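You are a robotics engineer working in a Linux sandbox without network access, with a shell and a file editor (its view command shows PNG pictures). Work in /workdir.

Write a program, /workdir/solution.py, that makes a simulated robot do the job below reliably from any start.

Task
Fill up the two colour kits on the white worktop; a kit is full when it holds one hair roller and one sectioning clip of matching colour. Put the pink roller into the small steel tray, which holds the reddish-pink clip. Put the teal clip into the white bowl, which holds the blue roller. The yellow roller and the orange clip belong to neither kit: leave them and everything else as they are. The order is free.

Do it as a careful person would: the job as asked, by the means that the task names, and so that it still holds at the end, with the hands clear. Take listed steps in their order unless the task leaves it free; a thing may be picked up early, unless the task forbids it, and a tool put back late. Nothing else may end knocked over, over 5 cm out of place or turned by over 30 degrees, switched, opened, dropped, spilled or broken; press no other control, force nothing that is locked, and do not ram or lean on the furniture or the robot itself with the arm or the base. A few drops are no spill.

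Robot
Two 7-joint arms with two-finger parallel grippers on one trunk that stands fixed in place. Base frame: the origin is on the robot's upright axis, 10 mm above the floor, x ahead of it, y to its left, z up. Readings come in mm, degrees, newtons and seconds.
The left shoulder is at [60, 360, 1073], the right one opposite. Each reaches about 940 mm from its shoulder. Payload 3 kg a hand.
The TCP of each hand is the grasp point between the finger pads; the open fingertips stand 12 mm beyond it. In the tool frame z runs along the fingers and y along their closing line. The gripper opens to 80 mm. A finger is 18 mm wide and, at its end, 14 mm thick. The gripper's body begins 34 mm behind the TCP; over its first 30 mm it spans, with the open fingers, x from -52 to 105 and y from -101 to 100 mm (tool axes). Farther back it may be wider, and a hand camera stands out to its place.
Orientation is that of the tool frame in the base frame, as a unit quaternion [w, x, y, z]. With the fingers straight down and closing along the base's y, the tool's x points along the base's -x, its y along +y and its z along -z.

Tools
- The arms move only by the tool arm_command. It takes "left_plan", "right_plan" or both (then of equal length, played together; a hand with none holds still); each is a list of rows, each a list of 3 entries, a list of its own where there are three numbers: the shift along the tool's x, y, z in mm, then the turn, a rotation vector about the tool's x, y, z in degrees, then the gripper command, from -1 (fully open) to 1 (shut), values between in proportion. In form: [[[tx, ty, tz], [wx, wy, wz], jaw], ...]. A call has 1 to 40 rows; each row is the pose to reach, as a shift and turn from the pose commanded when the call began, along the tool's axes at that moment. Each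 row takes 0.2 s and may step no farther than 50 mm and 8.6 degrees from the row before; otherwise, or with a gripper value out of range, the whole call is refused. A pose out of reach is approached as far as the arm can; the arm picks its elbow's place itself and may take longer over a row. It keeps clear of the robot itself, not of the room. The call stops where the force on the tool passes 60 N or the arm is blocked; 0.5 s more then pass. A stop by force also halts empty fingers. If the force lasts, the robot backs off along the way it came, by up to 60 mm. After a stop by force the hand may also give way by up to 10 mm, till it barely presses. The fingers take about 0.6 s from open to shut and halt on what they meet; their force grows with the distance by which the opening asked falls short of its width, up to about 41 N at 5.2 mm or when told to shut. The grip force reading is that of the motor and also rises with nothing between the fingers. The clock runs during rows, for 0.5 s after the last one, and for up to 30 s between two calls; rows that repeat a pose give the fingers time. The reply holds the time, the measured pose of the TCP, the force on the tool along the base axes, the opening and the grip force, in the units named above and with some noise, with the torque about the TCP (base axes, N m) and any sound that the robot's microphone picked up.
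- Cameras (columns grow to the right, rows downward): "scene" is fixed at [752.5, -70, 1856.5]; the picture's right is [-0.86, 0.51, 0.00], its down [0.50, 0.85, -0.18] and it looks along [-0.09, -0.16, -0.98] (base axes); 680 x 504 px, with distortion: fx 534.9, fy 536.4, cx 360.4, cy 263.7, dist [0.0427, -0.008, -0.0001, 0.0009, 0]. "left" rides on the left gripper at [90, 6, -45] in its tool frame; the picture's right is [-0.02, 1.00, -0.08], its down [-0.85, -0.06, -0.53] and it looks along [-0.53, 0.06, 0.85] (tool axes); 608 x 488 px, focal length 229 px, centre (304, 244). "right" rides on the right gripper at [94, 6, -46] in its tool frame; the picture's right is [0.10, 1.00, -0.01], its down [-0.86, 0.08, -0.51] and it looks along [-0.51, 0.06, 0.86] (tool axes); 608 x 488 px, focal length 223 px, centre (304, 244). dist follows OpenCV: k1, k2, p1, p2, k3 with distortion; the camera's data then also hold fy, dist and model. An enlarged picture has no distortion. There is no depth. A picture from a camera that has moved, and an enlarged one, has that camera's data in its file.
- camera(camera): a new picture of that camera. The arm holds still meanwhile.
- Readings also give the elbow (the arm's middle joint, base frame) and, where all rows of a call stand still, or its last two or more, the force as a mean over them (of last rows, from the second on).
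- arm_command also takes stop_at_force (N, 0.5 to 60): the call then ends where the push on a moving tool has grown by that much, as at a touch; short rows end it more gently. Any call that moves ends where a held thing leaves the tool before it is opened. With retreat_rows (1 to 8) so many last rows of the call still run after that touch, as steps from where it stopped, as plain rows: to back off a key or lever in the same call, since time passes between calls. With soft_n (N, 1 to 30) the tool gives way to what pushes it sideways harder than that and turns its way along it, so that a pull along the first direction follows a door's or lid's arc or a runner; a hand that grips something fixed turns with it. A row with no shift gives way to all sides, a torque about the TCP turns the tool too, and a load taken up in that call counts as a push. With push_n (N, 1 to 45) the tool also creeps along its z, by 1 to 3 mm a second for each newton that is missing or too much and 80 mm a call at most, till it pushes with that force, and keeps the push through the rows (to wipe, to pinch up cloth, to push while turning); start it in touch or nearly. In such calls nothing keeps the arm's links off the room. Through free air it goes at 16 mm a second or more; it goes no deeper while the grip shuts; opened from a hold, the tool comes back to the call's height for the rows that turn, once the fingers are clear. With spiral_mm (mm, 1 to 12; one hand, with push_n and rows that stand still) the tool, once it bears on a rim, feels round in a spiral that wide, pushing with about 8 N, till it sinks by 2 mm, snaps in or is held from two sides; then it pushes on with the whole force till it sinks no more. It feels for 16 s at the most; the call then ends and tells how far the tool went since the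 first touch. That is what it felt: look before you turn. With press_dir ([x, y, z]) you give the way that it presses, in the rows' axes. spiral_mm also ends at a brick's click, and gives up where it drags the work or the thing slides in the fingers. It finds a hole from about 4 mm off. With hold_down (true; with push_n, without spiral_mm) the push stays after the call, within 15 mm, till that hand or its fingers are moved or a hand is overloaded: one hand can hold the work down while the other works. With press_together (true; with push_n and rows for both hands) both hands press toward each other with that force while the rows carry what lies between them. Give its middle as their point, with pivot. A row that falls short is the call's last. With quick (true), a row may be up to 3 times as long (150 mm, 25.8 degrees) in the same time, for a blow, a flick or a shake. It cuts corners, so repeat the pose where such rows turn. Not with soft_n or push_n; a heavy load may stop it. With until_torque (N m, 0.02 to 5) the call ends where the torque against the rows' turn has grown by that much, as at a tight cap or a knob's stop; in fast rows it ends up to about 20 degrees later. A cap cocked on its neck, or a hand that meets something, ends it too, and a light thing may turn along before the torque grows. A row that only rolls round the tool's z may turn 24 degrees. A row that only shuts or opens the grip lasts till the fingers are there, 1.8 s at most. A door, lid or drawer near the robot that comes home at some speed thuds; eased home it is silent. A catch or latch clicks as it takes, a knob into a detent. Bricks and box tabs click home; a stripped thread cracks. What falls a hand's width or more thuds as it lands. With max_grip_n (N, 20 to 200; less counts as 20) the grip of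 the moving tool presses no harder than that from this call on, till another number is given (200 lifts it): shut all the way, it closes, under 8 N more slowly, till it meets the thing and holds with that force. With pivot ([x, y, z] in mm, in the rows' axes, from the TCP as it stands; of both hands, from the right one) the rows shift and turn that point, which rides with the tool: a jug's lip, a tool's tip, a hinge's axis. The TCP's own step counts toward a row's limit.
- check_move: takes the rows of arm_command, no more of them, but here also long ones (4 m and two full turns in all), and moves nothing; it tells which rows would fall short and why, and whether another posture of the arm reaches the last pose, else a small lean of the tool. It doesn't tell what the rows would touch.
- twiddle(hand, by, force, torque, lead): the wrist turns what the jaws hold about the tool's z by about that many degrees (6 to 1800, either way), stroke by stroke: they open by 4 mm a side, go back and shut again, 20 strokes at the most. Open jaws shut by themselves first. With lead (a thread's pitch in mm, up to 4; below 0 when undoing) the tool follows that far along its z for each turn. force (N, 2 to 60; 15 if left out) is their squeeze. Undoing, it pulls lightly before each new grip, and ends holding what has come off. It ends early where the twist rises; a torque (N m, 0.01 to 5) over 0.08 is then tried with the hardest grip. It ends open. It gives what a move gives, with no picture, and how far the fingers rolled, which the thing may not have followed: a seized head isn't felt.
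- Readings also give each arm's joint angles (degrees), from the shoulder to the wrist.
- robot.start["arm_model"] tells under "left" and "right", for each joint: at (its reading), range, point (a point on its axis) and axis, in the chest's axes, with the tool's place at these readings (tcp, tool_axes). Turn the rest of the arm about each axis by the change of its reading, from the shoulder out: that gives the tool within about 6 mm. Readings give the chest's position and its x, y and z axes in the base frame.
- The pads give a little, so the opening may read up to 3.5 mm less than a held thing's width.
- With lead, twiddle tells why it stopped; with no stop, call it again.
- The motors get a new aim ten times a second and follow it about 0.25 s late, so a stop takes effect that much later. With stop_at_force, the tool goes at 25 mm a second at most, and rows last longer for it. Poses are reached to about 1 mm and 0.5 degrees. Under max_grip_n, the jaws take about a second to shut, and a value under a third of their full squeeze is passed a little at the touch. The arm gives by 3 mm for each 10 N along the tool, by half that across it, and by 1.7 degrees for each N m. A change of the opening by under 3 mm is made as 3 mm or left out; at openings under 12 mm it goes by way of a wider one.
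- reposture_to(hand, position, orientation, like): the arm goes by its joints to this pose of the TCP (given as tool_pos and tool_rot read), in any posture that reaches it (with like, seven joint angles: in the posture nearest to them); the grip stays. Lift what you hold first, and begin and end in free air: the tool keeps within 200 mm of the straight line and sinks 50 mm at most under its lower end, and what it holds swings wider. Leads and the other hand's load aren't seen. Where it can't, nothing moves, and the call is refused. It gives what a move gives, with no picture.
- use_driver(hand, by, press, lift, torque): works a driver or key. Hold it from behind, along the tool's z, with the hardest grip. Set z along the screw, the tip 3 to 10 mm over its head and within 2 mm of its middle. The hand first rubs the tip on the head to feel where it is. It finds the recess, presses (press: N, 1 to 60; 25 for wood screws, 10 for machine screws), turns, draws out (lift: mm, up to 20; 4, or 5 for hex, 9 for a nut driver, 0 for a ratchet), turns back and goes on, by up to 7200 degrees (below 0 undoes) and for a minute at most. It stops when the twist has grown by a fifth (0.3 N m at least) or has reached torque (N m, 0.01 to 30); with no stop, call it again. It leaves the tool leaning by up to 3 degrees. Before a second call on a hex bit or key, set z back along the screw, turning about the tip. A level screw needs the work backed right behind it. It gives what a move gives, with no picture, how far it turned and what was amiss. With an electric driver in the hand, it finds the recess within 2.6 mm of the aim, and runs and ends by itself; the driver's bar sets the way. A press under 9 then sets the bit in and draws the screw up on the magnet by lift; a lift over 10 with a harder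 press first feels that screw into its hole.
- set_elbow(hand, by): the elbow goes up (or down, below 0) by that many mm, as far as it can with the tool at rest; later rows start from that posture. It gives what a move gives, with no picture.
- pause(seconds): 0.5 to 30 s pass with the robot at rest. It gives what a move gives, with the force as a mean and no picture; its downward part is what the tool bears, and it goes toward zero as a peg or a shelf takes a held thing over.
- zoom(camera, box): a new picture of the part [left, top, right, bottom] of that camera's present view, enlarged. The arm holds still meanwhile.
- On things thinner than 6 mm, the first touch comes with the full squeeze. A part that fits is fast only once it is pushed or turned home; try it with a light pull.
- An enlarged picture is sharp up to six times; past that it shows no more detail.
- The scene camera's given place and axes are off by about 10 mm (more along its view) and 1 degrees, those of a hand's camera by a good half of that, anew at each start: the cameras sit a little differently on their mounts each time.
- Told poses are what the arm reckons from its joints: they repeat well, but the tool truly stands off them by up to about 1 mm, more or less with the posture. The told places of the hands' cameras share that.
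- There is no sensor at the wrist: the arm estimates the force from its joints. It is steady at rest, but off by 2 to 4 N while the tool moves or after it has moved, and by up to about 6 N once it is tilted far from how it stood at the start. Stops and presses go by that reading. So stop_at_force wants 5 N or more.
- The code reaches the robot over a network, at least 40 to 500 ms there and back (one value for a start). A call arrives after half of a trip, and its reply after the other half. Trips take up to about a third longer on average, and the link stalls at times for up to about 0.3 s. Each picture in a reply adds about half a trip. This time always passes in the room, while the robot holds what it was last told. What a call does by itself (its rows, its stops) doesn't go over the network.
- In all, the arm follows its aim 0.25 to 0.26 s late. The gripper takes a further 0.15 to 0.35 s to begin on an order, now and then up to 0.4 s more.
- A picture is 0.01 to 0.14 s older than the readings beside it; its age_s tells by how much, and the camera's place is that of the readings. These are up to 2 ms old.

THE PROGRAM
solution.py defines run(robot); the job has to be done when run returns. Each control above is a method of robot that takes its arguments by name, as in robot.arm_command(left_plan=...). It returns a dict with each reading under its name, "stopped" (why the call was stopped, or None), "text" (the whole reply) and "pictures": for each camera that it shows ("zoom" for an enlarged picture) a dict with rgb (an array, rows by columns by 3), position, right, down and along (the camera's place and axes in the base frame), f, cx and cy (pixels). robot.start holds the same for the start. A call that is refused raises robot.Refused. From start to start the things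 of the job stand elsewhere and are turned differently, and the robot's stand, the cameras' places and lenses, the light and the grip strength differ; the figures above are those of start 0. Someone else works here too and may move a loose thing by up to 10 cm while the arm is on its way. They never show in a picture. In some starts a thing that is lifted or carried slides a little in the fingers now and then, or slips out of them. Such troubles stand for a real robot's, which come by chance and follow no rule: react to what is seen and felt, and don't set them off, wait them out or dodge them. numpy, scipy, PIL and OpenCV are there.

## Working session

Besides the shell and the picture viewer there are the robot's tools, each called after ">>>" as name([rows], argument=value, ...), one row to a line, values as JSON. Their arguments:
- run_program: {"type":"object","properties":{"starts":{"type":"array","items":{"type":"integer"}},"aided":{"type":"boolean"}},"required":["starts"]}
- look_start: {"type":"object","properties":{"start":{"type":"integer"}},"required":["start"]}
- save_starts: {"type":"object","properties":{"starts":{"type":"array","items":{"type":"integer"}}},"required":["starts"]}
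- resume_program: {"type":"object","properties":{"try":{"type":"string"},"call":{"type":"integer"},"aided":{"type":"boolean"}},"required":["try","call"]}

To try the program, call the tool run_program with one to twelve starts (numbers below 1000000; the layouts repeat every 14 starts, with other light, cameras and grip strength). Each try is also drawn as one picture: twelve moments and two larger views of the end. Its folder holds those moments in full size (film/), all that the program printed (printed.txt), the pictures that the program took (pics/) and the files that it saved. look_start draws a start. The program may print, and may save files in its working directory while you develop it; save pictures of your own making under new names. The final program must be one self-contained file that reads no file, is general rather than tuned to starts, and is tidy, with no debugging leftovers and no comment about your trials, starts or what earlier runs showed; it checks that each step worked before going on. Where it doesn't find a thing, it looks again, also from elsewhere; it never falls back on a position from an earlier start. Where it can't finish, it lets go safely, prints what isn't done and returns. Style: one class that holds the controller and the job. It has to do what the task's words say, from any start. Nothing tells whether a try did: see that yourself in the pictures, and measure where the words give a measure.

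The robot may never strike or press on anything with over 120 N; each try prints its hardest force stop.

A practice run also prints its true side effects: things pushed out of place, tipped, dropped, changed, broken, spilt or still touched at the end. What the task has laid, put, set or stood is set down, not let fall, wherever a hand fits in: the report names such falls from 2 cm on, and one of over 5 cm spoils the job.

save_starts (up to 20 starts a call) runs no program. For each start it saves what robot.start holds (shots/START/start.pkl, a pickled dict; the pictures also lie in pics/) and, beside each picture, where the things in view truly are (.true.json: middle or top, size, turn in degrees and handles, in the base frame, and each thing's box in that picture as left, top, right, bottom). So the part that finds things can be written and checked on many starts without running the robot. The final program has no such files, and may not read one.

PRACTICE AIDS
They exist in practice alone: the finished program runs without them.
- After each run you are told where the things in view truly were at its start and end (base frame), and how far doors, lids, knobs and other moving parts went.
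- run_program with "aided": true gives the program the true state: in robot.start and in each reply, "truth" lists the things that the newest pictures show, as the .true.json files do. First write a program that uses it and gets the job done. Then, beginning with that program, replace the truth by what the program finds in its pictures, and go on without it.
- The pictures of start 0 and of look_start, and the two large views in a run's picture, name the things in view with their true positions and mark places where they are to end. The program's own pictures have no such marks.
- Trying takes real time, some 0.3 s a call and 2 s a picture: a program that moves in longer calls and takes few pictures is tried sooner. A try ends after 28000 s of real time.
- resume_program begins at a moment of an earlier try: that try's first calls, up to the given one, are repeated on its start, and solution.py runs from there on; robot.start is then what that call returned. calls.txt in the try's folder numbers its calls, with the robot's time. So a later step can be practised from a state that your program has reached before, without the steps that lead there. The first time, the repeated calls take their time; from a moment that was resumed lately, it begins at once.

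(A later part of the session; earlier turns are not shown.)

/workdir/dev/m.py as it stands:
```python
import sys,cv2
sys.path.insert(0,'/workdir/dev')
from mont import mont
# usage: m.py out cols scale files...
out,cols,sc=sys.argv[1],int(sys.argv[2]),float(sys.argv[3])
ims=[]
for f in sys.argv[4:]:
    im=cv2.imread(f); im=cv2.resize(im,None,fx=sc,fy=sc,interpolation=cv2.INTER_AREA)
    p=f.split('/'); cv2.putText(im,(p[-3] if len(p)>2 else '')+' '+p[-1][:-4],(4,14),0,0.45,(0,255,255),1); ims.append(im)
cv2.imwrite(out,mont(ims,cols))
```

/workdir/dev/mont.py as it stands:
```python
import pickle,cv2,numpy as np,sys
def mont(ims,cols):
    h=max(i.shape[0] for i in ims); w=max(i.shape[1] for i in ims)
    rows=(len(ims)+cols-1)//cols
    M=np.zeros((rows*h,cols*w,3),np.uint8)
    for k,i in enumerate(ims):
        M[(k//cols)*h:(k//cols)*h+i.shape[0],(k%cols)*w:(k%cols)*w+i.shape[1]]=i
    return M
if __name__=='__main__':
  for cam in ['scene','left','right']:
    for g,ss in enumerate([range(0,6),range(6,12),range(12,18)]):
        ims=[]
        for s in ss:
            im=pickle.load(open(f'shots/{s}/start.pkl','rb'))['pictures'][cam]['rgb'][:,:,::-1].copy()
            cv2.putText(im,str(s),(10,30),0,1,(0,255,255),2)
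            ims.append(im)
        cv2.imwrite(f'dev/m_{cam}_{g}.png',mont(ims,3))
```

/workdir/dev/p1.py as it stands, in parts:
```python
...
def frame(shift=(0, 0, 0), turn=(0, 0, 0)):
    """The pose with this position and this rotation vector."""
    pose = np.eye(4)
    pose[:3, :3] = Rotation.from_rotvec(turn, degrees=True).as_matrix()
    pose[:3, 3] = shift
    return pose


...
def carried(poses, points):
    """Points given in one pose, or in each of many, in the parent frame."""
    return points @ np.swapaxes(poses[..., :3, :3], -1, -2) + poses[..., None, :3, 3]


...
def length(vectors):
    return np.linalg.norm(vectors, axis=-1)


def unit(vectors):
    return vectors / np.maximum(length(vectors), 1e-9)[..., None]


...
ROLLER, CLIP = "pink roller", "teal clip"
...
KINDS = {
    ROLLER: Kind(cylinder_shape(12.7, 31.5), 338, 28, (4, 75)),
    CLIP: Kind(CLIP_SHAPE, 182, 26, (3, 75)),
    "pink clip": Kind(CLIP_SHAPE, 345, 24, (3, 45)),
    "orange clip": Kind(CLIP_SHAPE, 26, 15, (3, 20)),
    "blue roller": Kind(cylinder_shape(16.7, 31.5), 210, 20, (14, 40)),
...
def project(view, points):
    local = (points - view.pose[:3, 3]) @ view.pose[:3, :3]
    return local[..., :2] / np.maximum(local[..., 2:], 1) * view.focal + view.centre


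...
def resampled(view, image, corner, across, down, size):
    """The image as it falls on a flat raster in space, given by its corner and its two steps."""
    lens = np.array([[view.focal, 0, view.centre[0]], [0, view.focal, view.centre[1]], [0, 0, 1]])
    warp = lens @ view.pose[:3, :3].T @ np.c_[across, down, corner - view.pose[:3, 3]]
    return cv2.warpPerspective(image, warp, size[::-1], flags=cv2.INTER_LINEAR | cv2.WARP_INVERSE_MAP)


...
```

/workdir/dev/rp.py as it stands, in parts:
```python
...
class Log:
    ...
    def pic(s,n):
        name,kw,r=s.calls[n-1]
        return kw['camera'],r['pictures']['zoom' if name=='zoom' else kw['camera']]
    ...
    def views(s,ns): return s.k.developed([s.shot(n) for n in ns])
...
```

View /tmp/a.png

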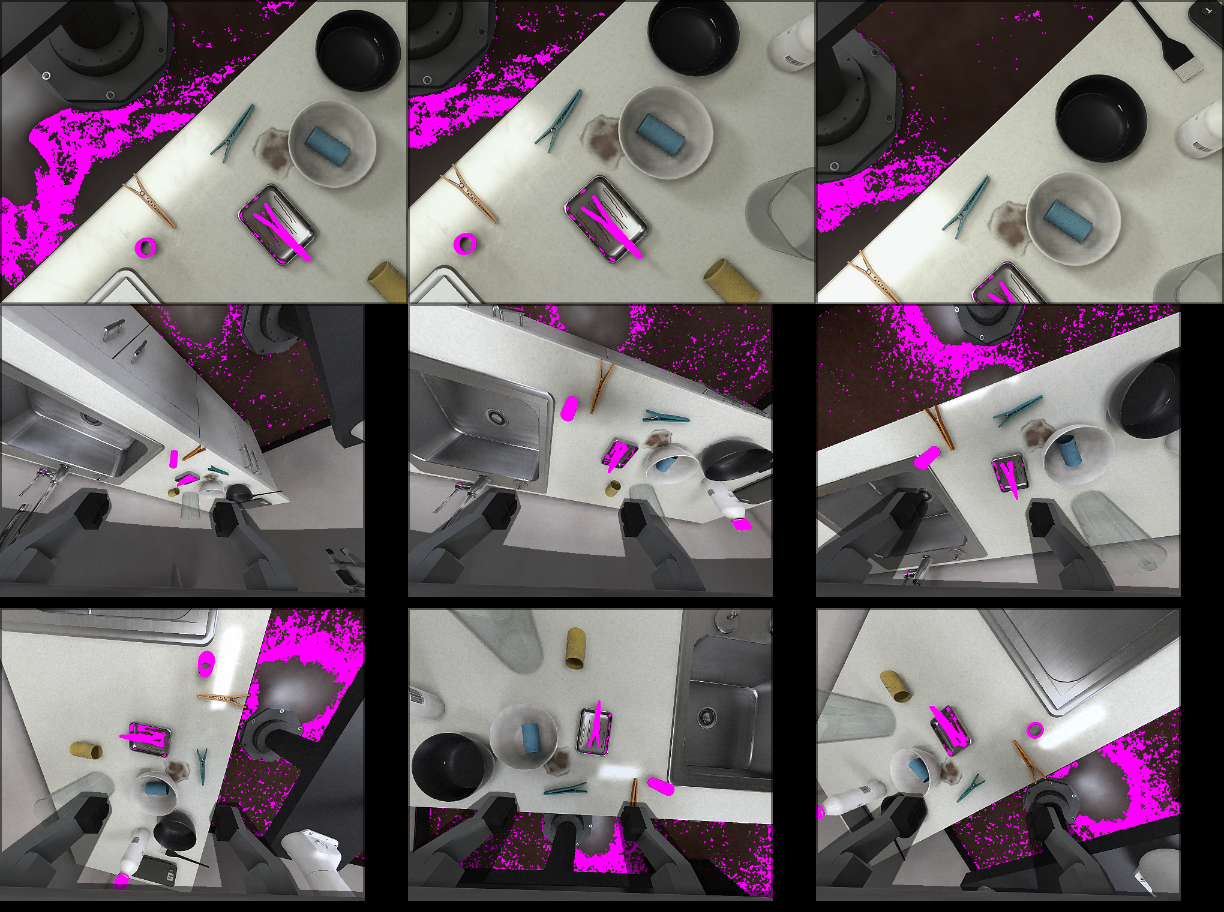

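```bash
cd /workdir && cat >> dev/rp.py <<'E'
def crops(L,ns,name,point,half=80,poses=(),size=260,maskf=None):
    ims=[]
    for n,v in zip(ns,L.views(ns)):
        point=np.array(point,float)
        if unit(point-v.pose[:3,3])@v.pose[:3,2]<0.3: continue
        along=unit(point-v.pose[:3,3]); across=unit(np.cross(v.pose[:3,1],along)); down=np.cross(along,across); st=2*half/size
        ras=(point-half*(across+down),st*across,st*down,(size,size))
        im=resampled(v,np.ascontiguousarray(L.pic(n)[1]['rgb'][:,:,::-1]),*ras)
        m=resampled(v,(maskf or colour_mask)(v,KINDS[name]),*ras); seen=resampled(v,v.seen,*ras)
        im2=im.copy(); im2[m>.5]=(0.4*im2[m>.5]+0.6*np.array((255,0,255))).astype(np.uint8); im2[seen<.5]//=3
        P=v.pose.copy(); P[:3,:3]=np.c_[across,down,along]
        sv=v._replace(pose=P,focal=length(point-v.pose[:3,3])/st,centre=np.full(2,size/2))
        for nm,pose in poses:
            for part in KINDS[nm].shape.parts:
                h=cv2.convexHull(np.rint(project(sv,carried(pose,np.vstack(part)))*8).astype(np.int32)); cv2.polylines(im2,[h],True,(0,255,0),1,cv2.LINE_AA,3)
        cv2.putText(im,'%d %s'%(n,v.camera),(2,12),0,.4,(0,255,255),1)
        ims.append(np.hstack([im,im2]))
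    return ims
E
cat > /tmp/t.py <<'E'
import sys; sys.path.insert(0,'/workdir/dev')
from rp import *
L=Log('007_start7'); print([(n,L.pic(n)[0][0]) for n in L.pics[15:52]])
ns=L.pics[24:42]
P=frame((807,-65,925),(0,0,19))
cv2.imwrite('/tmp/a.png',mont(crops(L,ns,ROLLER,(808,-80,925),75,[(ROLLER,P)],240),3))
P=frame((596.3,-107.2,913),(0,0,-78))
cv2.imwrite('/tmp/b.png',mont(crops(L,L.pics[42:47],CLIP,P[:3,3],70,[(CLIP,P)],300),2))
E
python3 /tmp/t.py
```

```text
[(31, 's'), (32, 'l'), (33, 'r'), (35, 'r'), (37, 'r'), (40, 's'), (41, 'l'), (42, 'r'), (44, 's'), (45, 'l'), (46, 'r'), (52, 'r'), (54, 'r'), (56, 's'), (57, 's'), (58, 's'), (59, 's'), (60, 'r'), (62, 'r'), (64, 'r'), (66, 'r'), (68, 'r'), (70, 'r'), (72, 'l'), (74, 'l'), (76, 'l'), (78, 'l'), (80, 'l'), (82, 'l'), (85, 's'), (86, 'r'), (87, 'l'), (89, 'l'), (91, 'l'), (95, 's'), (96, 's'), (97, 's')]
```

View /tmp/a.png

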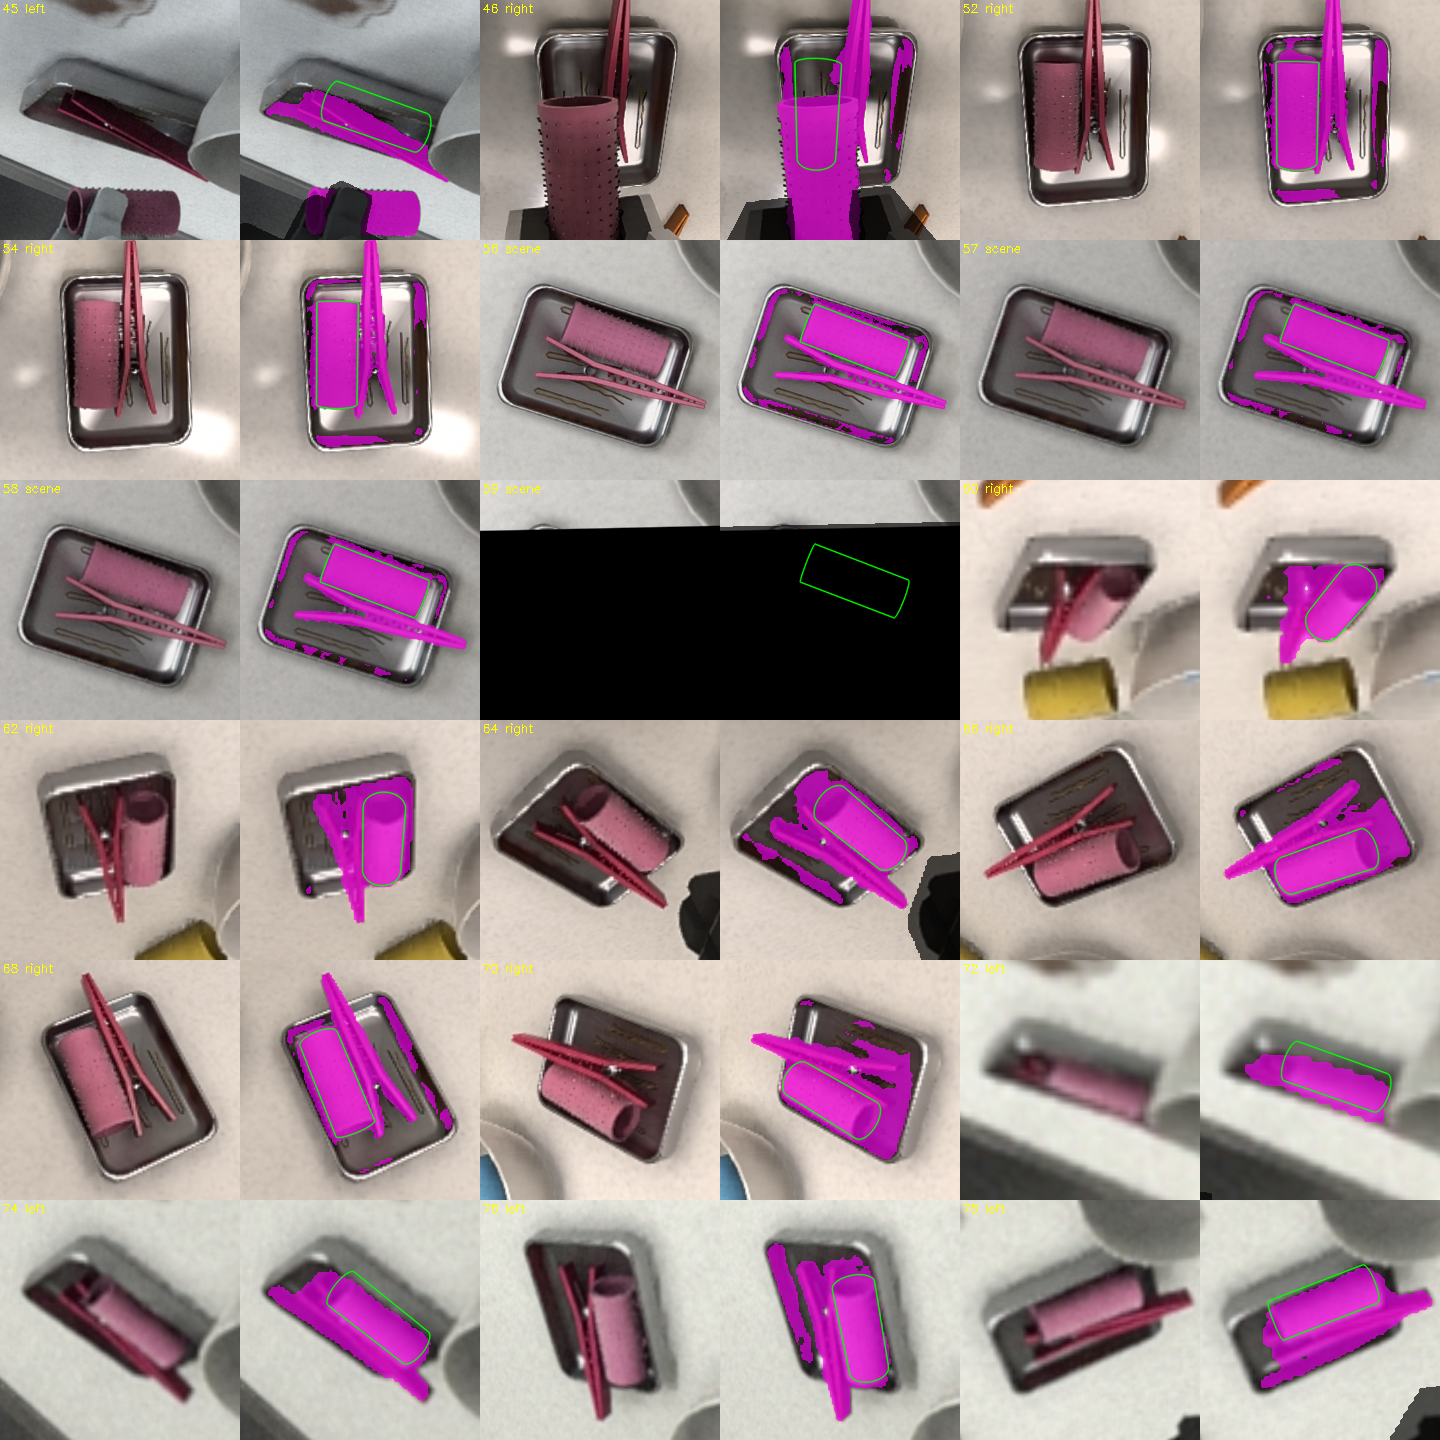

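View /tmp/b.png

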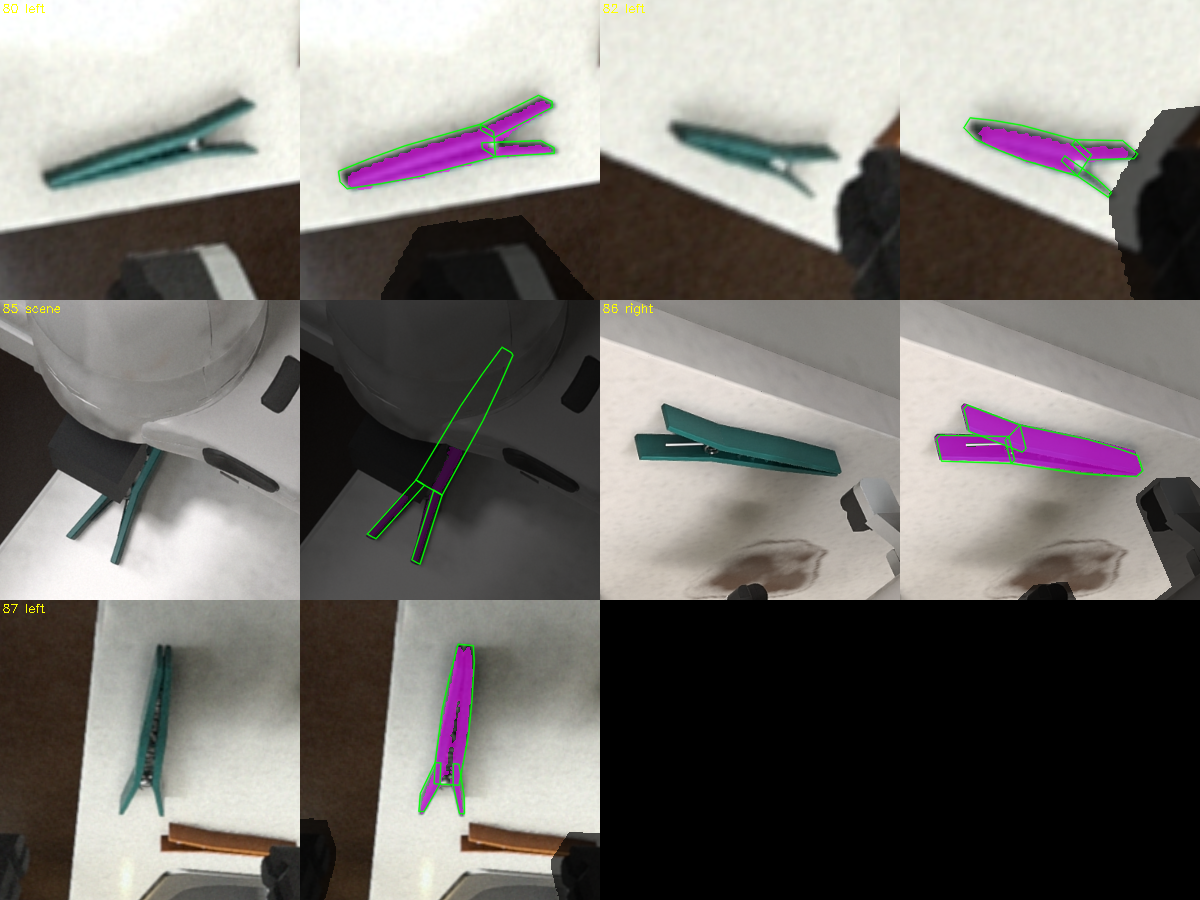

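```bash
cd /workdir && cat > /tmp/t.py <<'E'
import sys; sys.path.insert(0,'/workdir/dev')
from rp import *
L=Log('007_start7')
P=frame((596.3,-107.2,913),(0,0,-78))
cv2.imwrite('/tmp/b.png',mont(crops(L,[89,91],CLIP,P[:3,3],80,[(CLIP,P)],360),2))
for n in (89,91):
    v=L.views([n])[0]; px=project(v,carried(P,np.array([(x,4,6) for x in range(-50,30,10)],float)))
    print([(L.pic(n)[1]['rgb'][int(y),int(x)],v.hsv[int(y),int(x)].round(2).tolist()) for x,y in px])
E
python3 /tmp/t.py; grep -n 'bowl\|teal' runs/007_start2/notes.txt | cut -c1-170;  grep -n 'inspect' -A6 runs/007_start3/notes.txt | grep find | cut -c1-170
```

```text
[(array([66, 67, 61], dtype=uint8), [71.30999755859375, 0.07999999821186066, 67.25]), (array([66, 65, 57], dtype=uint8), [87.62000274658203, 0.07000000029802322, 66.47000122070312]), (array([62, 76, 68], dtype=uint8), [161.13999938964844, 0.17000000178813934, 75.68000030517578]), (array([27, 49, 43], dtype=uint8), [168.6300048828125, 0.4099999964237213, 50.220001220703125]), (array([38, 68, 61], dtype=uint8), [175.16000366210938, 0.41999998688697815, 65.58000183105469]), (array([49, 94, 86], dtype=uint8), [177.38999938964844, 0.47999998927116394, 91.76000213623047]), (array([51, 99, 96], dtype=uint8), [181.9600067138672, 0.4699999988079071, 100.05999755859375]), (array([ 62, 102,  97], dtype=uint8), [179.27999877929688, 0.36000001430511475, 99.43000030517578])]
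[(array([65, 63, 57], dtype=uint8), [40.099998474121094, 0.07999999821186066, 64.56999969482422]), (array([74, 77, 71], dtype=uint8), [111.29000091552734, 0.05000000074505806, 68.19999694824219]), (array([56, 62, 57], dtype=uint8), [148.9199981689453, 0.07999999821186066, 62.95000076293945]), (array([58, 67, 61], dtype=uint8), [153.52000427246094, 0.10000000149011612, 66.31999969482422]), (array([61, 67, 61], dtype=uint8), [147.92999267578125, 0.07000000029802322, 67.26000213623047]), (array([68, 82, 78], dtype=uint8), [173.4199981689453, 0.1599999964237213, 79.7699966430664]), (array([77, 99, 95], dtype=uint8), [177.83999633789062, 0.23000000417232513, 94.94999694824219]), (array([ 88, 115, 108], dtype=uint8), [178.25999450683594, 0.20999999344348907, 106.94999694824219])]
17:  46.2 find teal clip [ 605.5 -106.8  917. ] yaw 67.6 pitch 0.2 zup 1.00 score 0.59 w 14.6 | err [1.1 0.4 2. ] true yaw 68.0 tilt 1 (2.0s)
24:  46.2 find_rims white bowl [620.9 225.6 909.3] yaw -2.7 pitch 0.0 zup 1.00 score 0.77 w 11.5 | err [ -0.1   0.6 -29.7] true yaw -173.0 tilt 0 (0.1s)
25:  46.2 find_rims white bowl [740.6 109.3 909.3] yaw -2.0 pitch 0.0 zup 1.00 score 0.65 w 14.8 | err [  1.6   1.3 -29.7] true yaw -163.0 tilt 0 (0.2s)
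54:  99.4 > plan teal clip
57: 106.2 fit teal clip [601.8 -74.8 915.8] yaw 50.2 pitch 0.0 zup 1.00 score 0.22 w 2.0 | err [-12.  -19.5   0.8] true yaw 55.0 tilt 1 (0.0s)
75: 156.0 find teal clip [615.8 -54.6 916. ] yaw 55.5 pitch 0.2 zup 1.00 score 0.58 w 15.0 | err [2.  0.7 1. ] true yaw 55.0 tilt 1 (1.9s)
82: 156.0 find_rims white bowl [620.9 225.6 909.3] yaw 0.5 pitch 0.0 zup 1.00 score 0.78 w 11.4 | err [ -0.1   0.6 -29.7] true yaw -173.0 tilt 0 (0.1s)
83: 156.0 find_rims white bowl [740.4 109.4 909.3] yaw 0.8 pitch 0.0 zup 1.00 score 0.65 w 14.8 | err [  1.4   1.4 -29.7] true yaw -163.0 tilt 0 (0.1s)
85: 156.0 > plan teal clip
88: 171.2 fit teal clip [614.8 -56.5 915.8] yaw 55.6 pitch 0.0 zup 1.00 score 0.75 w 2.0 | err [ 1.1 -1.2  0.8] true yaw 55.0 tilt 1 (0.0s)
90: 173.8 fit teal clip [614.5 -56.8 915.8] yaw 55.5 pitch 0.0 zup 1.00 score 0.86 w 1.0 | err [ 0.8 -1.5  0.8] true yaw 55.0 tilt 1 (0.0s)
93: 177.0 fit teal clip [615.  -56.3 915.8] yaw 55.6 pitch 0.0 zup 1.00 score 0.81 w 1.0 | err [ 1.3 -0.9  0.8] true yaw 55.0 tilt 1 (0.0s)
96: 181.8 fit teal clip [615.4 -55.9 961.7] yaw 55.8 pitch -1.7 zup 1.00 score 0.69 w 1.0 | err [ 0.6 -0.6  1.7] true yaw 55.0 tilt 1 (0.0s)
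97: 181.8 > put teal clip
99: 186.1 fit teal clip [ 740.8  106.3 1007.3] yaw 104.3 pitch -7.5 zup 0.99 score 0.68 w 1.4 | err [1.1 0.9 1.3] true yaw 104.0 tilt 8 (0.0s)
100: 186.1 fit_rims white bowl [743.2 112.8 909.3] yaw 1.2 pitch 0.0 zup 1.00 score 0.50 w 1.8 | err [  4.2   4.8 -29.7] true yaw -163.0 tilt 0 (0.0s)
101: 186.1 !  put the white bowl is no longer where it was
118: 236.9 find teal clip [742.9 115.2 937.8] yaw -146.5 pitch 20.0 zup 0.94 score 0.14 w 15.0 | err [132.6 295.4  22.8] true yaw -173.0 tilt 1 (2.1s)
125: 236.9 find_rims white bowl [621.  225.6 909.3] yaw 0.6 pitch 0.0 zup 1.00 score 0.74 w 11.5 | err [  0.    0.6 -29.7] true yaw -173.0 tilt 0 (0.1s)
126: 236.9 find_rims white bowl [740.8 109.3 909.3] yaw 0.1 pitch 0.0 zup 1.00 score 0.60 w 14.7 | err [  1.8   1.3 -29.7] true yaw -163.0 tilt 0 (0.1s)
128: 236.9 > put teal clip
130: 252.9 fit teal clip [ 741.8  107.2 1005.4] yaw 105.2 pitch -10.0 zup 0.98 score 0.69 w 1.4 | err [0.2 0.7 1.4] true yaw 105.0 tilt 11 (0.0s)
131: 252.9 fit_rims white bowl [742.4 112.4 909.3] yaw 0.0 pitch 0.0 zup 1.00 score 0.50 w 1.8 | err [  3.4   4.4 -29.7] true yaw -163.0 tilt 0 (0.0s)
137: 261.8 > inspect teal clip left
141: 268.3 find teal clip [742.8 104.3 956.5] yaw 104.8 pitch 12.9 zup 0.97 score 0.54 w 3.0 | err [1.2 0.8 2.5] true yaw 105.0 tilt 14 (1.2s)
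52- 100.8 find pink roller [768.7 -60.8 962.4] yaw -0.7 pitch 0.5 zup 1.00 score 0.37 w 3.0 | err [11.7 -2.8 33.4] true yaw 175.0 tilt 24 (0.4s)
53- 100.8 find pink clip [768.5 -80.6 942.2] yaw -179.8 pitch -12.3 zup 0.97 score 0.53 w 3.0 | err [163.9  79.7  26.2] true yaw -176.0 tilt 1 (1.1s)
104- 188.1 find teal clip [ 866.6 -195.1  969.8] yaw -65.7 pitch -24.2 zup 0.91 score 0.24 w 1.5 | err [262.  -34.9  53.8] true yaw -176.0 tilt 1 (1.2s)
105- 188.1 find blue roller [745.9 116.4 932.5] yaw 21.1 pitch 0.7 zup 0.99 score 0.80 w 3.0 | err [-11.1 174.4   3.5] true yaw 175.0 tilt 24 (0.2s)
202- 398.6 find teal clip [746.9 112.1 957.6] yaw 89.6 pitch 0.2 zup 1.00 score 0.57 w 3.0 | err [-12.9   0.1   2.6] true yaw 90.0 tilt 179 (1.2s)
203- 398.6 find blue roller [745.8 116.  932.2] yaw 20.4 pitch 1.4 zup 1.00 score 0.62 w 3.0 | err [-11.2 174.    3.2] true yaw 175.0 tilt 24 (0.3s)
```

View /tmp/b.png

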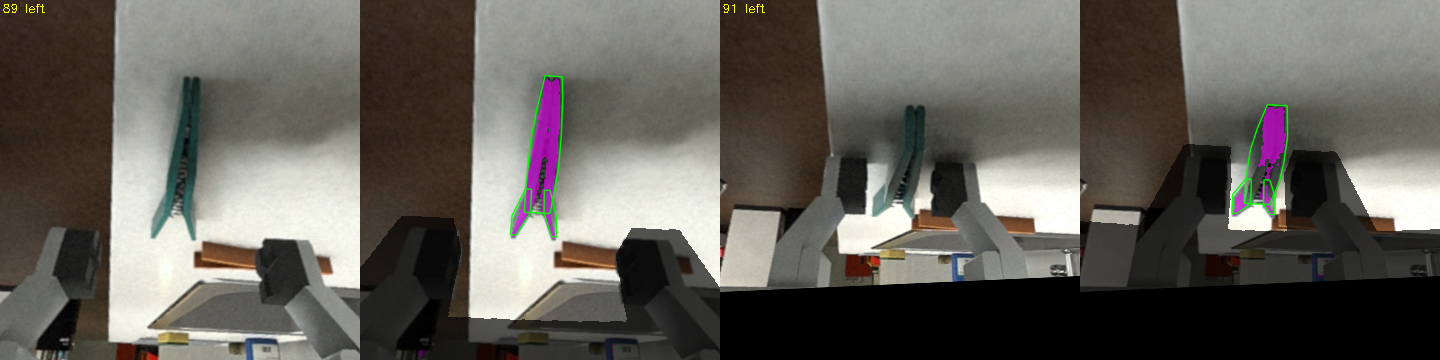

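>>> run_program(starts=[8,9,10,11,12,13], aided=true)

```text
start 8: the program ran to its end; ended at 131 s after 83 calls; force stops 0; side effects: none; picture: runs/008_start8/film.png
truly, at the start (base frame, mm): small hair roller middle [644.0, -117.0, 943.0], turned 88.0 degrees; pin tray middle [779.0, -151.0, 922.0], turned -175.0 degrees; sectioning clip middle [626.0, 4.0, 918.0], turned -160.0 degrees; tint bowl middle [785.0, 27.0, 942.0], turned -178.0 degrees; lid middle [839.0, 221.0, 1064.0], turned -108.0 degrees; tint bowl middle [717.0, 163.0, 942.0], turned 179.0 degrees; sectioning clip middle [650.0, -242.0, 918.0], turned 179.0 degrees; orange clip jaw middle [649.0, -231.0, 919.0], turned to -0.0 degrees (shut 0.0, open 32.0); teal clip jaw middle [621.0, 14.0, 919.0], turned to -0.0 degrees (shut 0.0, open 32.0); developer bottle middle [839.0, 221.0, 991.0], turned -108.0 degrees; tint brush middle [738.0, 286.0, 914.0], turned -156.0 degrees; kitchen scale tare button middle [720.0, 416.0, 931.0], slid to -0.0 (shut 0.0, open 2.0); hair grip middle [775.0, -178.0, 917.0], turned -175.0 degrees; sectioning clip middle [800.0, -158.0, 932.0], turned -174.0 degrees; hair grip middle [773.0, -152.0, 917.0], turned -170.0 degrees; medium hair roller middle [785.0, 27.0, 933.0], turned -178.0 degrees
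truly, at the end (base frame, mm): small hair roller middle [777.0, -131.0, 930.0], turned 0.0 degrees; pin tray middle [779.0, -151.0, 922.0], turned -175.0 degrees; sectioning clip middle [794.0, 27.0, 957.0], turned -103.0 degrees; tint bowl middle [785.0, 27.0, 942.0], turned -178.0 degrees; kitchen scale tare button middle [720.0, 416.0, 931.0], slid to -0.0 (shut 0.0, open 2.0); sectioning clip middle [650.0, -242.0, 918.0], turned 179.0 degrees; orange clip jaw middle [649.0, -231.0, 919.0], turned to -0.0 degrees (shut 0.0, open 32.0)
truly, parts that move: orange clip jaw turns from 0 (shut) to 32 (open) degrees: -0 at the start, -0 to -0 on the way, -0 at the end; teal clip jaw turns from 0 (shut) to 32 (open) degrees: -0 at the start, -0 to -0 on the way, -0 at the end; kitchen scale tare button slides from 0 (shut) to 2 (open) mm: -0 at the start, -0 to -0 on the way, -0 at the end; pink clip jaw turns from 0 (shut) to 32 (open) degrees: -0 at the start, -0 to -0 on the way, -0 at the end

start 9: the program ran to its end; ended at 162 s after 83 calls; force stops 0; side effects: none; picture: runs/008_start9/film.png
truly, at the start (base frame, mm): small hair roller middle [625.0, -152.0, 941.0], turned -60.0 degrees; pin tray middle [799.0, -109.0, 919.0], turned 167.0 degrees; sectioning clip middle [627.0, 15.0, 916.0], turned 137.0 degrees; tint bowl middle [752.0, 68.0, 940.0], turned -176.0 degrees; sectioning clip middle [649.0, -217.0, 916.0], turned -174.0 degrees; orange clip jaw middle [647.0, -206.0, 916.0], turned to -0.0 degrees (shut 0.0, open 32.0); tint bowl middle [664.0, 193.0, 940.0], turned -174.0 degrees; lid middle [819.0, 278.0, 1062.0], turned -45.0 degrees; tint brush middle [619.0, 318.0, 912.0], turned 174.0 degrees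; teal clip jaw middle [634.0, 24.0, 916.0], turned to -0.0 degrees (shut 0.0, open 32.0); developer bottle middle [819.0, 278.0, 988.0], turned -45.0 degrees; medium hair roller middle [752.0, 68.0, 931.0], turned -176.0 degrees; hair grip middle [787.0, -134.0, 914.0], turned 167.0 degrees
truly, at the end (base frame, mm): small hair roller middle [807.0, -88.0, 929.0], turned -12.0 degrees; pin tray middle [799.0, -109.0, 919.0], turned 167.0 degrees; sectioning clip middle [748.0, 67.0, 955.0], turned 105.0 degrees; tint bowl middle [752.0, 68.0, 940.0], turned -176.0 degrees; kitchen scale tare button middle [663.0, 522.0, 928.0], slid to -0.0 (shut 0.0, open 2.0); tint brush middle [619.0, 318.0, 912.0], turned 174.0 degrees; sectioning clip middle [649.0, -217.0, 916.0], turned -174.0 degrees; orange clip jaw middle [647.0, -206.0, 916.0], turned to -0.0 degrees (shut 0.0, open 32.0); tint bowl middle [664.0, 193.0, 940.0], turned -174.0 degrees
truly, parts that move: orange clip jaw turns from 0 (shut) to 32 (open) degrees: -0 at the start, -0 to -0 on the way, -0 at the end; teal clip jaw turns from 0 (shut) to 32 (open) degrees: -0 at the start, -0 to -0 on the way, -0 at the end; kitchen scale tare button slides from 0 (shut) to 2 (open) mm: -0 at the start, -0 to -0 on the way, -0 at the end; pink clip jaw turns from 0 (shut) to 32 (open) degrees: -0 at the start, -0 to -0 on the way, -0 at the end

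start 10: the program ran to its end; ended at 146 s after 83 calls; force stops 0; side effects: none; picture: runs/008_start10/film.png
truly, at the start (base frame, mm): small hair roller middle [574.0, -350.0, 933.0], turned -58.0 degrees; pin tray middle [850.0, -193.0, 929.0], turned 172.0 degrees; sectioning clip middle [582.0, -245.0, 926.0], turned 111.0 degrees; tint bowl middle [844.0, -48.0, 949.0], turned 174.0 degrees; teal clip jaw middle [592.0, -240.0, 926.0], turned to -0.0 degrees (shut 0.0, open 32.0); sectioning clip middle [686.0, -287.0, 926.0], turned 177.0 degrees; orange clip jaw middle [686.0, -275.0, 926.0], turned to -0.0 degrees (shut 0.0, open 32.0)
truly, at the end (base frame, mm): small hair roller middle [836.0, -214.0, 942.0], turned 175.0 degrees; pin tray middle [850.0, -193.0, 929.0], turned 172.0 degrees; sectioning clip middle [854.0, -48.0, 965.0], turned -118.0 degrees; tint bowl middle [844.0, -48.0, 949.0], turned 174.0 degrees; kitchen scale tare button middle [677.0, 383.0, 938.0], slid to -0.0 (shut 0.0, open 2.0); sectioning clip middle [686.0, -287.0, 926.0], turned 177.0 degrees; orange clip jaw middle [686.0, -275.0, 926.0], turned to -0.0 degrees (shut 0.0, open 32.0); kitchen scale middle [756.0, 449.0, 928.0], turned -83.0 degrees
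truly, parts that move: teal clip jaw turns from 0 (shut) to 32 (open) degrees: -0 at the start, -0 to -0 on the way, -0 at the end; orange clip jaw turns from 0 (shut) to 32 (open) degrees: -0 at the start, -0 to -0 on the way, -0 at the end; kitchen scale tare button slides from 0 (shut) to 2 (open) mm: -0 at the start, -0 to -0 on the way, -0 at the end; pink clip jaw turns from 0 (shut) to 32 (open) degrees: -0 at the start, -0 to -0 on the way, -0 at the end

start 11: the program ran to its end; ended at 347 s after 198 calls; force stops 0; side effects: none; picture: runs/008_start11/film.png
truly, at the start (base frame, mm): small hair roller middle [663.0, -401.0, 935.0], turned -86.0 degrees; pin tray middle [701.0, -269.0, 913.0], turned -179.0 degrees; sectioning clip middle [640.0, -192.0, 910.0], turned 168.0 degrees; tint bowl middle [747.0, -106.0, 933.0], turned -175.0 degrees; lid middle [807.0, 40.0, 1056.0], turned -49.0 degrees; tint bowl middle [663.0, 53.0, 933.0], turned 174.0 degrees; sectioning clip middle [564.0, -346.0, 910.0], turned 174.0 degrees; orange clip jaw middle [564.0, -334.0, 910.0], turned to -0.0 degrees (shut 0.0, open 32.0); developer bottle middle [807.0, 40.0, 982.0], turned -49.0 degrees; tint brush middle [610.0, 204.0, 906.0], turned -168.0 degrees; medium hair roller middle [747.0, -106.0, 925.0], turned -175.0 degrees; hair grip middle [695.0, -296.0, 908.0], turned -179.0 degrees; sectioning clip middle [721.0, -278.0, 924.0], turned -178.0 degrees; hair grip middle [695.0, -270.0, 908.0], turned -174.0 degrees; hair grip middle [707.0, -283.0, 908.0], turned 176.0 degrees; pink clip jaw middle [719.0, -267.0, 923.0], turned to -0.0 degrees (shut 0.0, open 32.0)
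truly, at the end (base frame, mm): small hair roller middle [710.0, -248.0, 922.0], turned -178.0 degrees; pin tray middle [701.0, -269.0, 913.0], turned -179.0 degrees; sectioning clip middle [737.0, -201.0, 910.0], turned -173.0 degrees; tint bowl middle [747.0, -106.0, 933.0], turned -175.0 degrees; sectioning clip middle [564.0, -346.0, 910.0], turned 174.0 degrees; orange clip jaw middle [564.0, -334.0, 910.0], turned to -0.0 degrees (shut 0.0, open 32.0); hair grip middle [695.0, -296.0, 908.0], turned -179.0 degrees; tint brush middle [610.0, 204.0, 906.0], turned -168.0 degrees; hair grip middle [695.0, -270.0, 908.0], turned -174.0 degrees; hair grip middle [707.0, -283.0, 908.0], turned 176.0 degrees; sectioning clip middle [721.0, -278.0, 924.0], turned -178.0 degrees; pink clip jaw middle [719.0, -267.0, 923.0], turned to -0.0 degrees (shut 0.0, open 32.0); hair grip middle [693.0, -243.0, 908.0], turned 176.0 degrees
truly, parts that move: orange clip jaw turns from 0 (shut) to 32 (open) degrees: -0 at the start, -0 to -0 on the way, -0 at the end; pink clip jaw turns from 0 (shut) to 32 (open) degrees: -0 at the start, -0 to -0 on the way, -0 at the end; teal clip jaw turns from 0 (shut) to 32 (open) degrees: -0 at the start, -0 to -0 on the way, -0 at the end; kitchen scale tare button slides from 0 (shut) to 2 (open) mm: -0 at the start, -0 to -0 on the way, -0 at the end
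Looking again: the teal clip is no longer where it was.
Looking again: no clear way to take the teal clip and set it down.
Looking again: no clear way to take the teal clip and set it down.
Looking again: no clear way to take the teal clip and set it down.
Looking again: no clear way to take the teal clip and set it down.
Not done: the pink roller is not in the steel tray.
Not done: the teal clip is not in the white bowl.

start 12: the program ran to its end; ended at 247 s after 155 calls; force stops 0; side effects: none; picture: runs/008_start12/film.png
truly, at the start (base frame, mm): small hair roller middle [571.0, -51.0, 946.0], turned 161.0 degrees; pin tray middle [846.0, -68.0, 924.0], turned 177.0 degrees; sectioning clip middle [614.0, 295.0, 921.0], turned -7.0 degrees; tint bowl middle [841.0, 92.0, 945.0], turned 171.0 degrees; lid middle [896.0, 314.0, 1067.0], turned -146.0 degrees; tint bowl middle [745.0, 247.0, 945.0], turned -177.0 degrees; teal clip jaw middle [614.0, 284.0, 921.0], turned to -0.0 degrees (shut 0.0, open 32.0); sectioning clip middle [706.0, -162.0, 921.0], turned -177.0 degrees; orange clip jaw middle [704.0, -151.0, 921.0], turned to -0.0 degrees (shut 0.0, open 32.0); developer bottle middle [896.0, 314.0, 993.0], turned -146.0 degrees; tint brush middle [747.0, 379.0, 917.0], turned -164.0 degrees; kitchen scale tare button middle [744.0, 493.0, 934.0], slid to -0.0 (shut 0.0, open 2.0); medium hair roller middle [841.0, 92.0, 936.0], turned 171.0 degrees; hair grip middle [838.0, -93.0, 919.0], turned 177.0 degrees; sectioning clip middle [865.0, -78.0, 935.0], turned 176.0 degrees; hair grip middle [840.0, -68.0, 919.0], turned -178.0 degrees
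truly, at the end (base frame, mm): small hair roller middle [843.0, -58.0, 933.0], turned 0.0 degrees; pin tray middle [846.0, -67.0, 924.0], turned 177.0 degrees; sectioning clip middle [840.0, 97.0, 960.0], turned 53.0 degrees; tint bowl middle [841.0, 92.0, 945.0], turned 171.0 degrees; kitchen scale tare button middle [744.0, 493.0, 934.0], slid to -0.0 (shut 0.0, open 2.0)
truly, parts that move: teal clip jaw turns from 0 (shut) to 32 (open) degrees: -0 at the start, -0 to -0 on the way, -0 at the end; orange clip jaw turns from 0 (shut) to 32 (open) degrees: -0 at the start, -0 to -0 on the way, -0 at the end; kitchen scale tare button slides from 0 (shut) to 2 (open) mm: -0 at the start, -0 to -0 on the way, -0 at the end; pink clip jaw turns from 0 (shut) to 32 (open) degrees: -0 at the start, -0 to -0 on the way, -0 at the end
Looking again: the pink roller is not in the fingers.
Looking again: the pink roller is not seen in the steel tray.

start 13: the program ran to its end; ended at 191 s after 119 calls; force stops 0; side effects: none; picture: runs/008_start13/film.png
truly, at the start (base frame, mm): small hair roller middle [682.0, -296.0, 920.0], turned 68.0 degrees; pin tray middle [779.0, -128.0, 915.0], turned 166.0 degrees; sectioning clip middle [649.0, -72.0, 911.0], turned 175.0 degrees; tint bowl middle [807.0, 8.0, 935.0], turned 162.0 degrees; sectioning clip middle [642.0, -237.0, 911.0], turned 179.0 degrees; orange clip jaw middle [641.0, -225.0, 911.0], turned to -0.0 degrees (shut 0.0, open 32.0); teal clip jaw middle [649.0, -60.0, 911.0], turned to -0.0 degrees (shut 0.0, open 32.0); hair grip middle [766.0, -152.0, 910.0], turned 166.0 degrees; hair grip middle [781.0, -142.0, 910.0], turned 161.0 degrees; hair grip middle [772.0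, -127.0, 910.0], turned 171.0 degrees; sectioning clip middle [795.0, -142.0, 925.0], turned 166.0 degrees; pink clip jaw middle [797.0, -130.0, 925.0], turned to -0.0 degrees (shut 0.0, open 32.0); hair grip middle [786.0, -116.0, 910.0], turned 165.0 degrees; hair grip middle [779.0, -102.0, 910.0], turned 161.0 degrees
truly, at the end (base frame, mm): small hair roller middle [789.0, -110.0, 924.0], turned -19.0 degrees; pin tray middle [779.0, -128.0, 915.0], turned 166.0 degrees; sectioning clip middle [815.0, 8.0, 950.0], turned -134.0 degrees; tint bowl middle [811.0, 9.0, 935.0], turned 162.0 degrees; sectioning clip middle [642.0, -237.0, 911.0], turned 179.0 degrees; orange clip jaw middle [641.0, -225.0, 911.0], turned to -0.0 degrees (shut 0.0, open 32.0); kitchen scale middle [743.0, 506.0, 914.0], turned -110.0 degrees
truly, parts that move: orange clip jaw turns from 0 (shut) to 32 (open) degrees: -0 at the start, -0 to -0 on the way, -0 at the end; teal clip jaw turns from 0 (shut) to 32 (open) degrees: -0 at the start, -0 to -0 on the way, -0 at the end; pink clip jaw turns from 0 (shut) to 32 (open) degrees: -0 at the start, -0 to -0 on the way, -0 at the end; kitchen scale tare button slides from 0 (shut) to 2 (open) mm: -0 at the start, -0 to -0 on the way, -0 at the end
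Looking again: the teal clip is no longer where it was.
```

```bash
cd /workdir && sed -n '/> put teal/,$p' runs/008_start13/notes.txt | cut -c1-210 | head -14; echo; sed -n '/> plan pink/,/> recover/p' runs/008_start12/notes.txt | cut -c1-260 | sed -n '11,20p'; grep 'pink' runs/008_start12/notes.txt | grep find | cut -c1-150;  echo; grep 'pink\|lower' runs/008_start10/notes.txt | cut -c1-150; python3 dev/m.py /tmp/a.png 2 1 $(ls runs/008_start11/pics/*zoom.png | tail -3 | head -1) $(ls runs/008_start12/pics/*zoom.png | tail -9 | head -1) $(ls runs/008_start10/pics/*zoom.png | tail -8 | head -1) $(ls runs/008_start13/pics/*zoom.png | tail -1)
```

```text
 173.3 > put teal clip
 176.2   #106 right 9 rows -> [ 804.     5.9 1011.2   14.8  -15.2   45.2] w 11.9 g 18.9 F [-1.4, 2.4, 0.0] q [  1  54  41  62 -31  53  -8]  
 176.2 fit teal clip [ 807.2    9.1 1001.8] yaw -135.6 pitch 0.2 zup 1.00 score 0.85 w 1.3 | err [-1.7 -0.  -0.2] true yaw -135.0 tilt 1 (0.0s)
 176.2 fit_rims white bowl [810.1   8.9 904.6] yaw 2.8 pitch 0.0 zup 1.00 score 0.54 w 2.0 | err [ -0.9  -0.1 -30.4] true yaw 162.0 tilt 0 (0.0s)
 178.3   #110 right 5 rows -> [806.3   5.7 986.1  15.  -15.5  46. ] w 11.9 g 18.6 F [0.6, 2.4, 1.3] q [  1  56  40  63 -31  50  -9]  
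 178.3 > lower right [806.1   6.6 961.   14.8 -15.5  45.9]
 180.8   #111 right 10 rows -> [805.8   7.2 961.3  14.5 -15.5  46.1] w 11.9 g 18.6 F [0.7, 1.6, 1.2] q [  2  57  39  64 -32  48  -8]  
 182.6   #112 right 4 rows -> [805.8   7.2 961.4  14.5 -15.5  46.1] w 21.9 g 0.1 F [0.7, 1.6, 1.3] q [  2  57  39  64 -32  48  -8]  
 184.6   #113 right 7 rows -> [ 805.8    7.  1021.4   14.5  -15.5   46.1] w 21.9 g 0.1 F [0.4, 2.0, 0.7] q [  1  54  42  60 -32  55  -9]  
 184.6 > inspect teal clip right
 185.8   #114 right 3 rows -> [ 783.5   -4.5 1062.5   14.6  -15.2   46. ] w 79.9 g 0.1 F [1.3, 1.9, 0.9] q [ -3  47  44  68 -29  56  -8]  
 187.1   #116 right 3 rows -> [ 760.7  -15.1 1103.3   14.6  -15.2   46. ] w 79.9 g 0.0 F [-0.1, 2.4, 1.0] q [ -7  40  46  74 -26  56  -8]  
 190.8   #118 right 15 rows -> [ 400.1 -429.9 1179.1   11.1  -16.2   35.2] w 79.9 g 0.0 F [1.6, 2.1, 0.5] q [-42 -49  16 146  31  75 -72]  
 190.8 find teal clip [811.1  13.3 950.9] yaw -134.8 pitch 1.8 zup 1.00 score 0.65 w 3.0 | err [0.3 1.3 0.9] true yaw -134.0 tilt 1 (0.9s)

  75.9   #39 right 7 rows -> [ 571.   -54.5 1010.2   34.6    4.8  -82.6] w 22.7 g 0.2 F [0.3, 1.8, -0.6] q [-19  12  45 121  36  45  82] stopped in row 7 (right hand): the held thing left the tool; the commanded pose is now the measured one ['stopped in row 7 
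  75.9 fit pink roller [569.4 -40.9 972.6] yaw -70.2 pitch -80.8 zup 0.04 score 0.30 w 1.7 | err [ 4.4  7.1 24.6] true yaw -33.0 tilt 83 (0.0s)
  75.9 > put pink roller
  79.9   #43 right 14 rows -> [ 827.2  -45.6 1017.4    3.3  -36.2   -9.8] w 0.0 g 0.0 F [-0.6, 0.5, 1.0] q [ 12  41  14  78 -37  30  57]  
  79.9 !  put the pink roller is not in the fingers
  79.9 > recover
 122.4 > plan pink roller
 122.4 plan right cost 0.6 [569.7 -55.4 965.3  34.8   4.1 -83.3] 40 (0.4s)
 137.5   #75 right 19 rows -> [ 569.8  -56.5 1019.4   34.7    3.8  -83.3] w 80.1 g 0.0 F [-1.2, 1.0, 0.7] q [-87 -29 102 118  70  70  66]  
 137.5 fit pink roller [568.8 -48.9 946.3] yaw -85.7 pitch -90.0 zup -0.00 score 0.81 w 2.0 | err [-0.2  2.1  0.3] true yaw -25.0 tilt 90 (0.0s)
  43.0 find pink roller [571.1 -50.7 946.3] yaw -80.7 pitch -88.9 zup 0.00 score 0.85 w 13.6 | err [0.1 0.3 0.3] true yaw 161.0 tilt 90 (1.2s)
  43.0 find pink clip [863.9 -70.3 936.8] yaw 174.9 pitch -10.3 zup 0.98 score 0.45 w 13.7 | err [ 250.6 -359.6   15.8] true yaw -7.0 tilt 1 (2.0s)
 122.4 find pink roller [569.1 -50.4 946.5] yaw -85.5 pitch -89.0 zup -0.00 score 0.86 w 13.6 | err [0.1 0.6 0.5] true yaw -25.0 tilt 90 (1.1s)
 122.4 find pink clip [864.  -70.2 937.2] yaw 174.8 pitch -9.4 zup 0.99 score 0.45 w 13.7 | err [ 250.7 -359.5   16.2] true yaw -7.0 tilt 1 (2.0s)
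 165.6 find pink roller [822.5 -57.2 951.3] yaw -0.2 pitch 7.8 zup 0.99 score 0.43 w 3.0 | err [-20.5   0.8  18.3] true yaw 0.0 tilt 12 (0.4s)
 165.6 find pink clip [850.  -85.7 937.1] yaw 17.2 pitch 7.1 zup 0.99 score 0.25 w 3.0 | err [ 236.7 -374.9   16.1] true yaw -7.0 tilt 1 (1.2s)
 205.4 find pink roller [842.2 -55.3 935.6] yaw -1.6 pitch 8.9 zup 0.98 score 0.34 w 13.6 | err [-0.8  2.7  2.6] true yaw 0.0 tilt 12 (1.3s)
 205.4 find pink clip [860.6 -83.6 936.9] yaw -169.3 pitch -8.9 zup 0.97 score 0.30 w 13.8 | err [ 247.4 -372.8   15.9] true yaw -7.0 tilt 1 (1.9s)

  46.1 find pink roller [ 573.9 -350.6  933. ] yaw 121.2 pitch -0.4 zup 1.00 score 0.86 w 9.3 | err [-0.1 -0.6  0. ] true yaw -58.0 tilt 0 (1.0s)
  46.1 find pink clip [ 867.7 -197.1  942.4] yaw 171.4 pitch -9.2 zup 0.99 score 0.43 w 11.8 | err [181.4  84.1  16.4] true yaw 177.0 tilt 1 (2.0s)
  46.1 > plan pink roller
  70.1 fit pink roller [ 573.4 -350.8  932.1] yaw 123.1 pitch -0.0 zup 1.00 score 0.73 w 2.0 | err [-0.6 -0.8 -0.9] true yaw -58.0 tilt 0 (0.0s)
  72.6 fit pink roller [ 573.5 -350.8  932.1] yaw 124.2 pitch -0.0 zup 1.00 score 0.77 w 1.0 | err [-0.5 -0.8 -0.9] true yaw -58.0 tilt 0 (0.0s)
  72.6 > lower right [ 583.6 -366.8  937.1   13.9    6.2  -56.6]
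  75.9 fit pink roller [ 574.5 -349.5  932.1] yaw 121.9 pitch -0.0 zup 1.00 score 0.67 w 1.0 | err [ 0.5  0.5 -0.9] true yaw -58.0 tilt 0 (0.0s)
  80.7 fit pink roller [ 572.2 -349.5  979.6] yaw 122.9 pitch -1.1 zup 1.00 score 0.99 w 1.2 | err [-0.8  1.5  2.6] true yaw -56.0 tilt 0 (0.0s)
  80.7 > put pink roller
  89.1 fit pink roller [ 835.8 -213.5  997.2] yaw -8.1 pitch -16.6 zup 0.93 score 0.82 w 1.3 | err [0.8 0.5 1.2] true yaw 173.0 tilt 21 (0.0s)
  91.6 > lower right [ 819.8 -213.7  958.3   13.7   -5.3  168.8]
  98.4 > inspect pink roller right
 106.2 find pink roller [ 824.  -216.6  956. ] yaw -18.6 pitch 48.5 zup 0.65 score 0.45 w 3.0 | err [-12.   -2.6  14. ] true yaw 175.0 tilt 9 (0.4s)
 106.2 find pink clip [ 866.9 -196.1  949.5] yaw 169.8 pitch -6.9 zup 0.93 score 0.29 w 3.0 | err [180.6  85.1  23.5] true yaw 177.0 tilt 1 (1.2s)
 115.8 > lower right [ 585.  -236.7  934.3   -9.3   -3.6  -68.9]
 132.1 > lower right [843.2 -51.9 975.9  23.4 -15.5  60.5]
```

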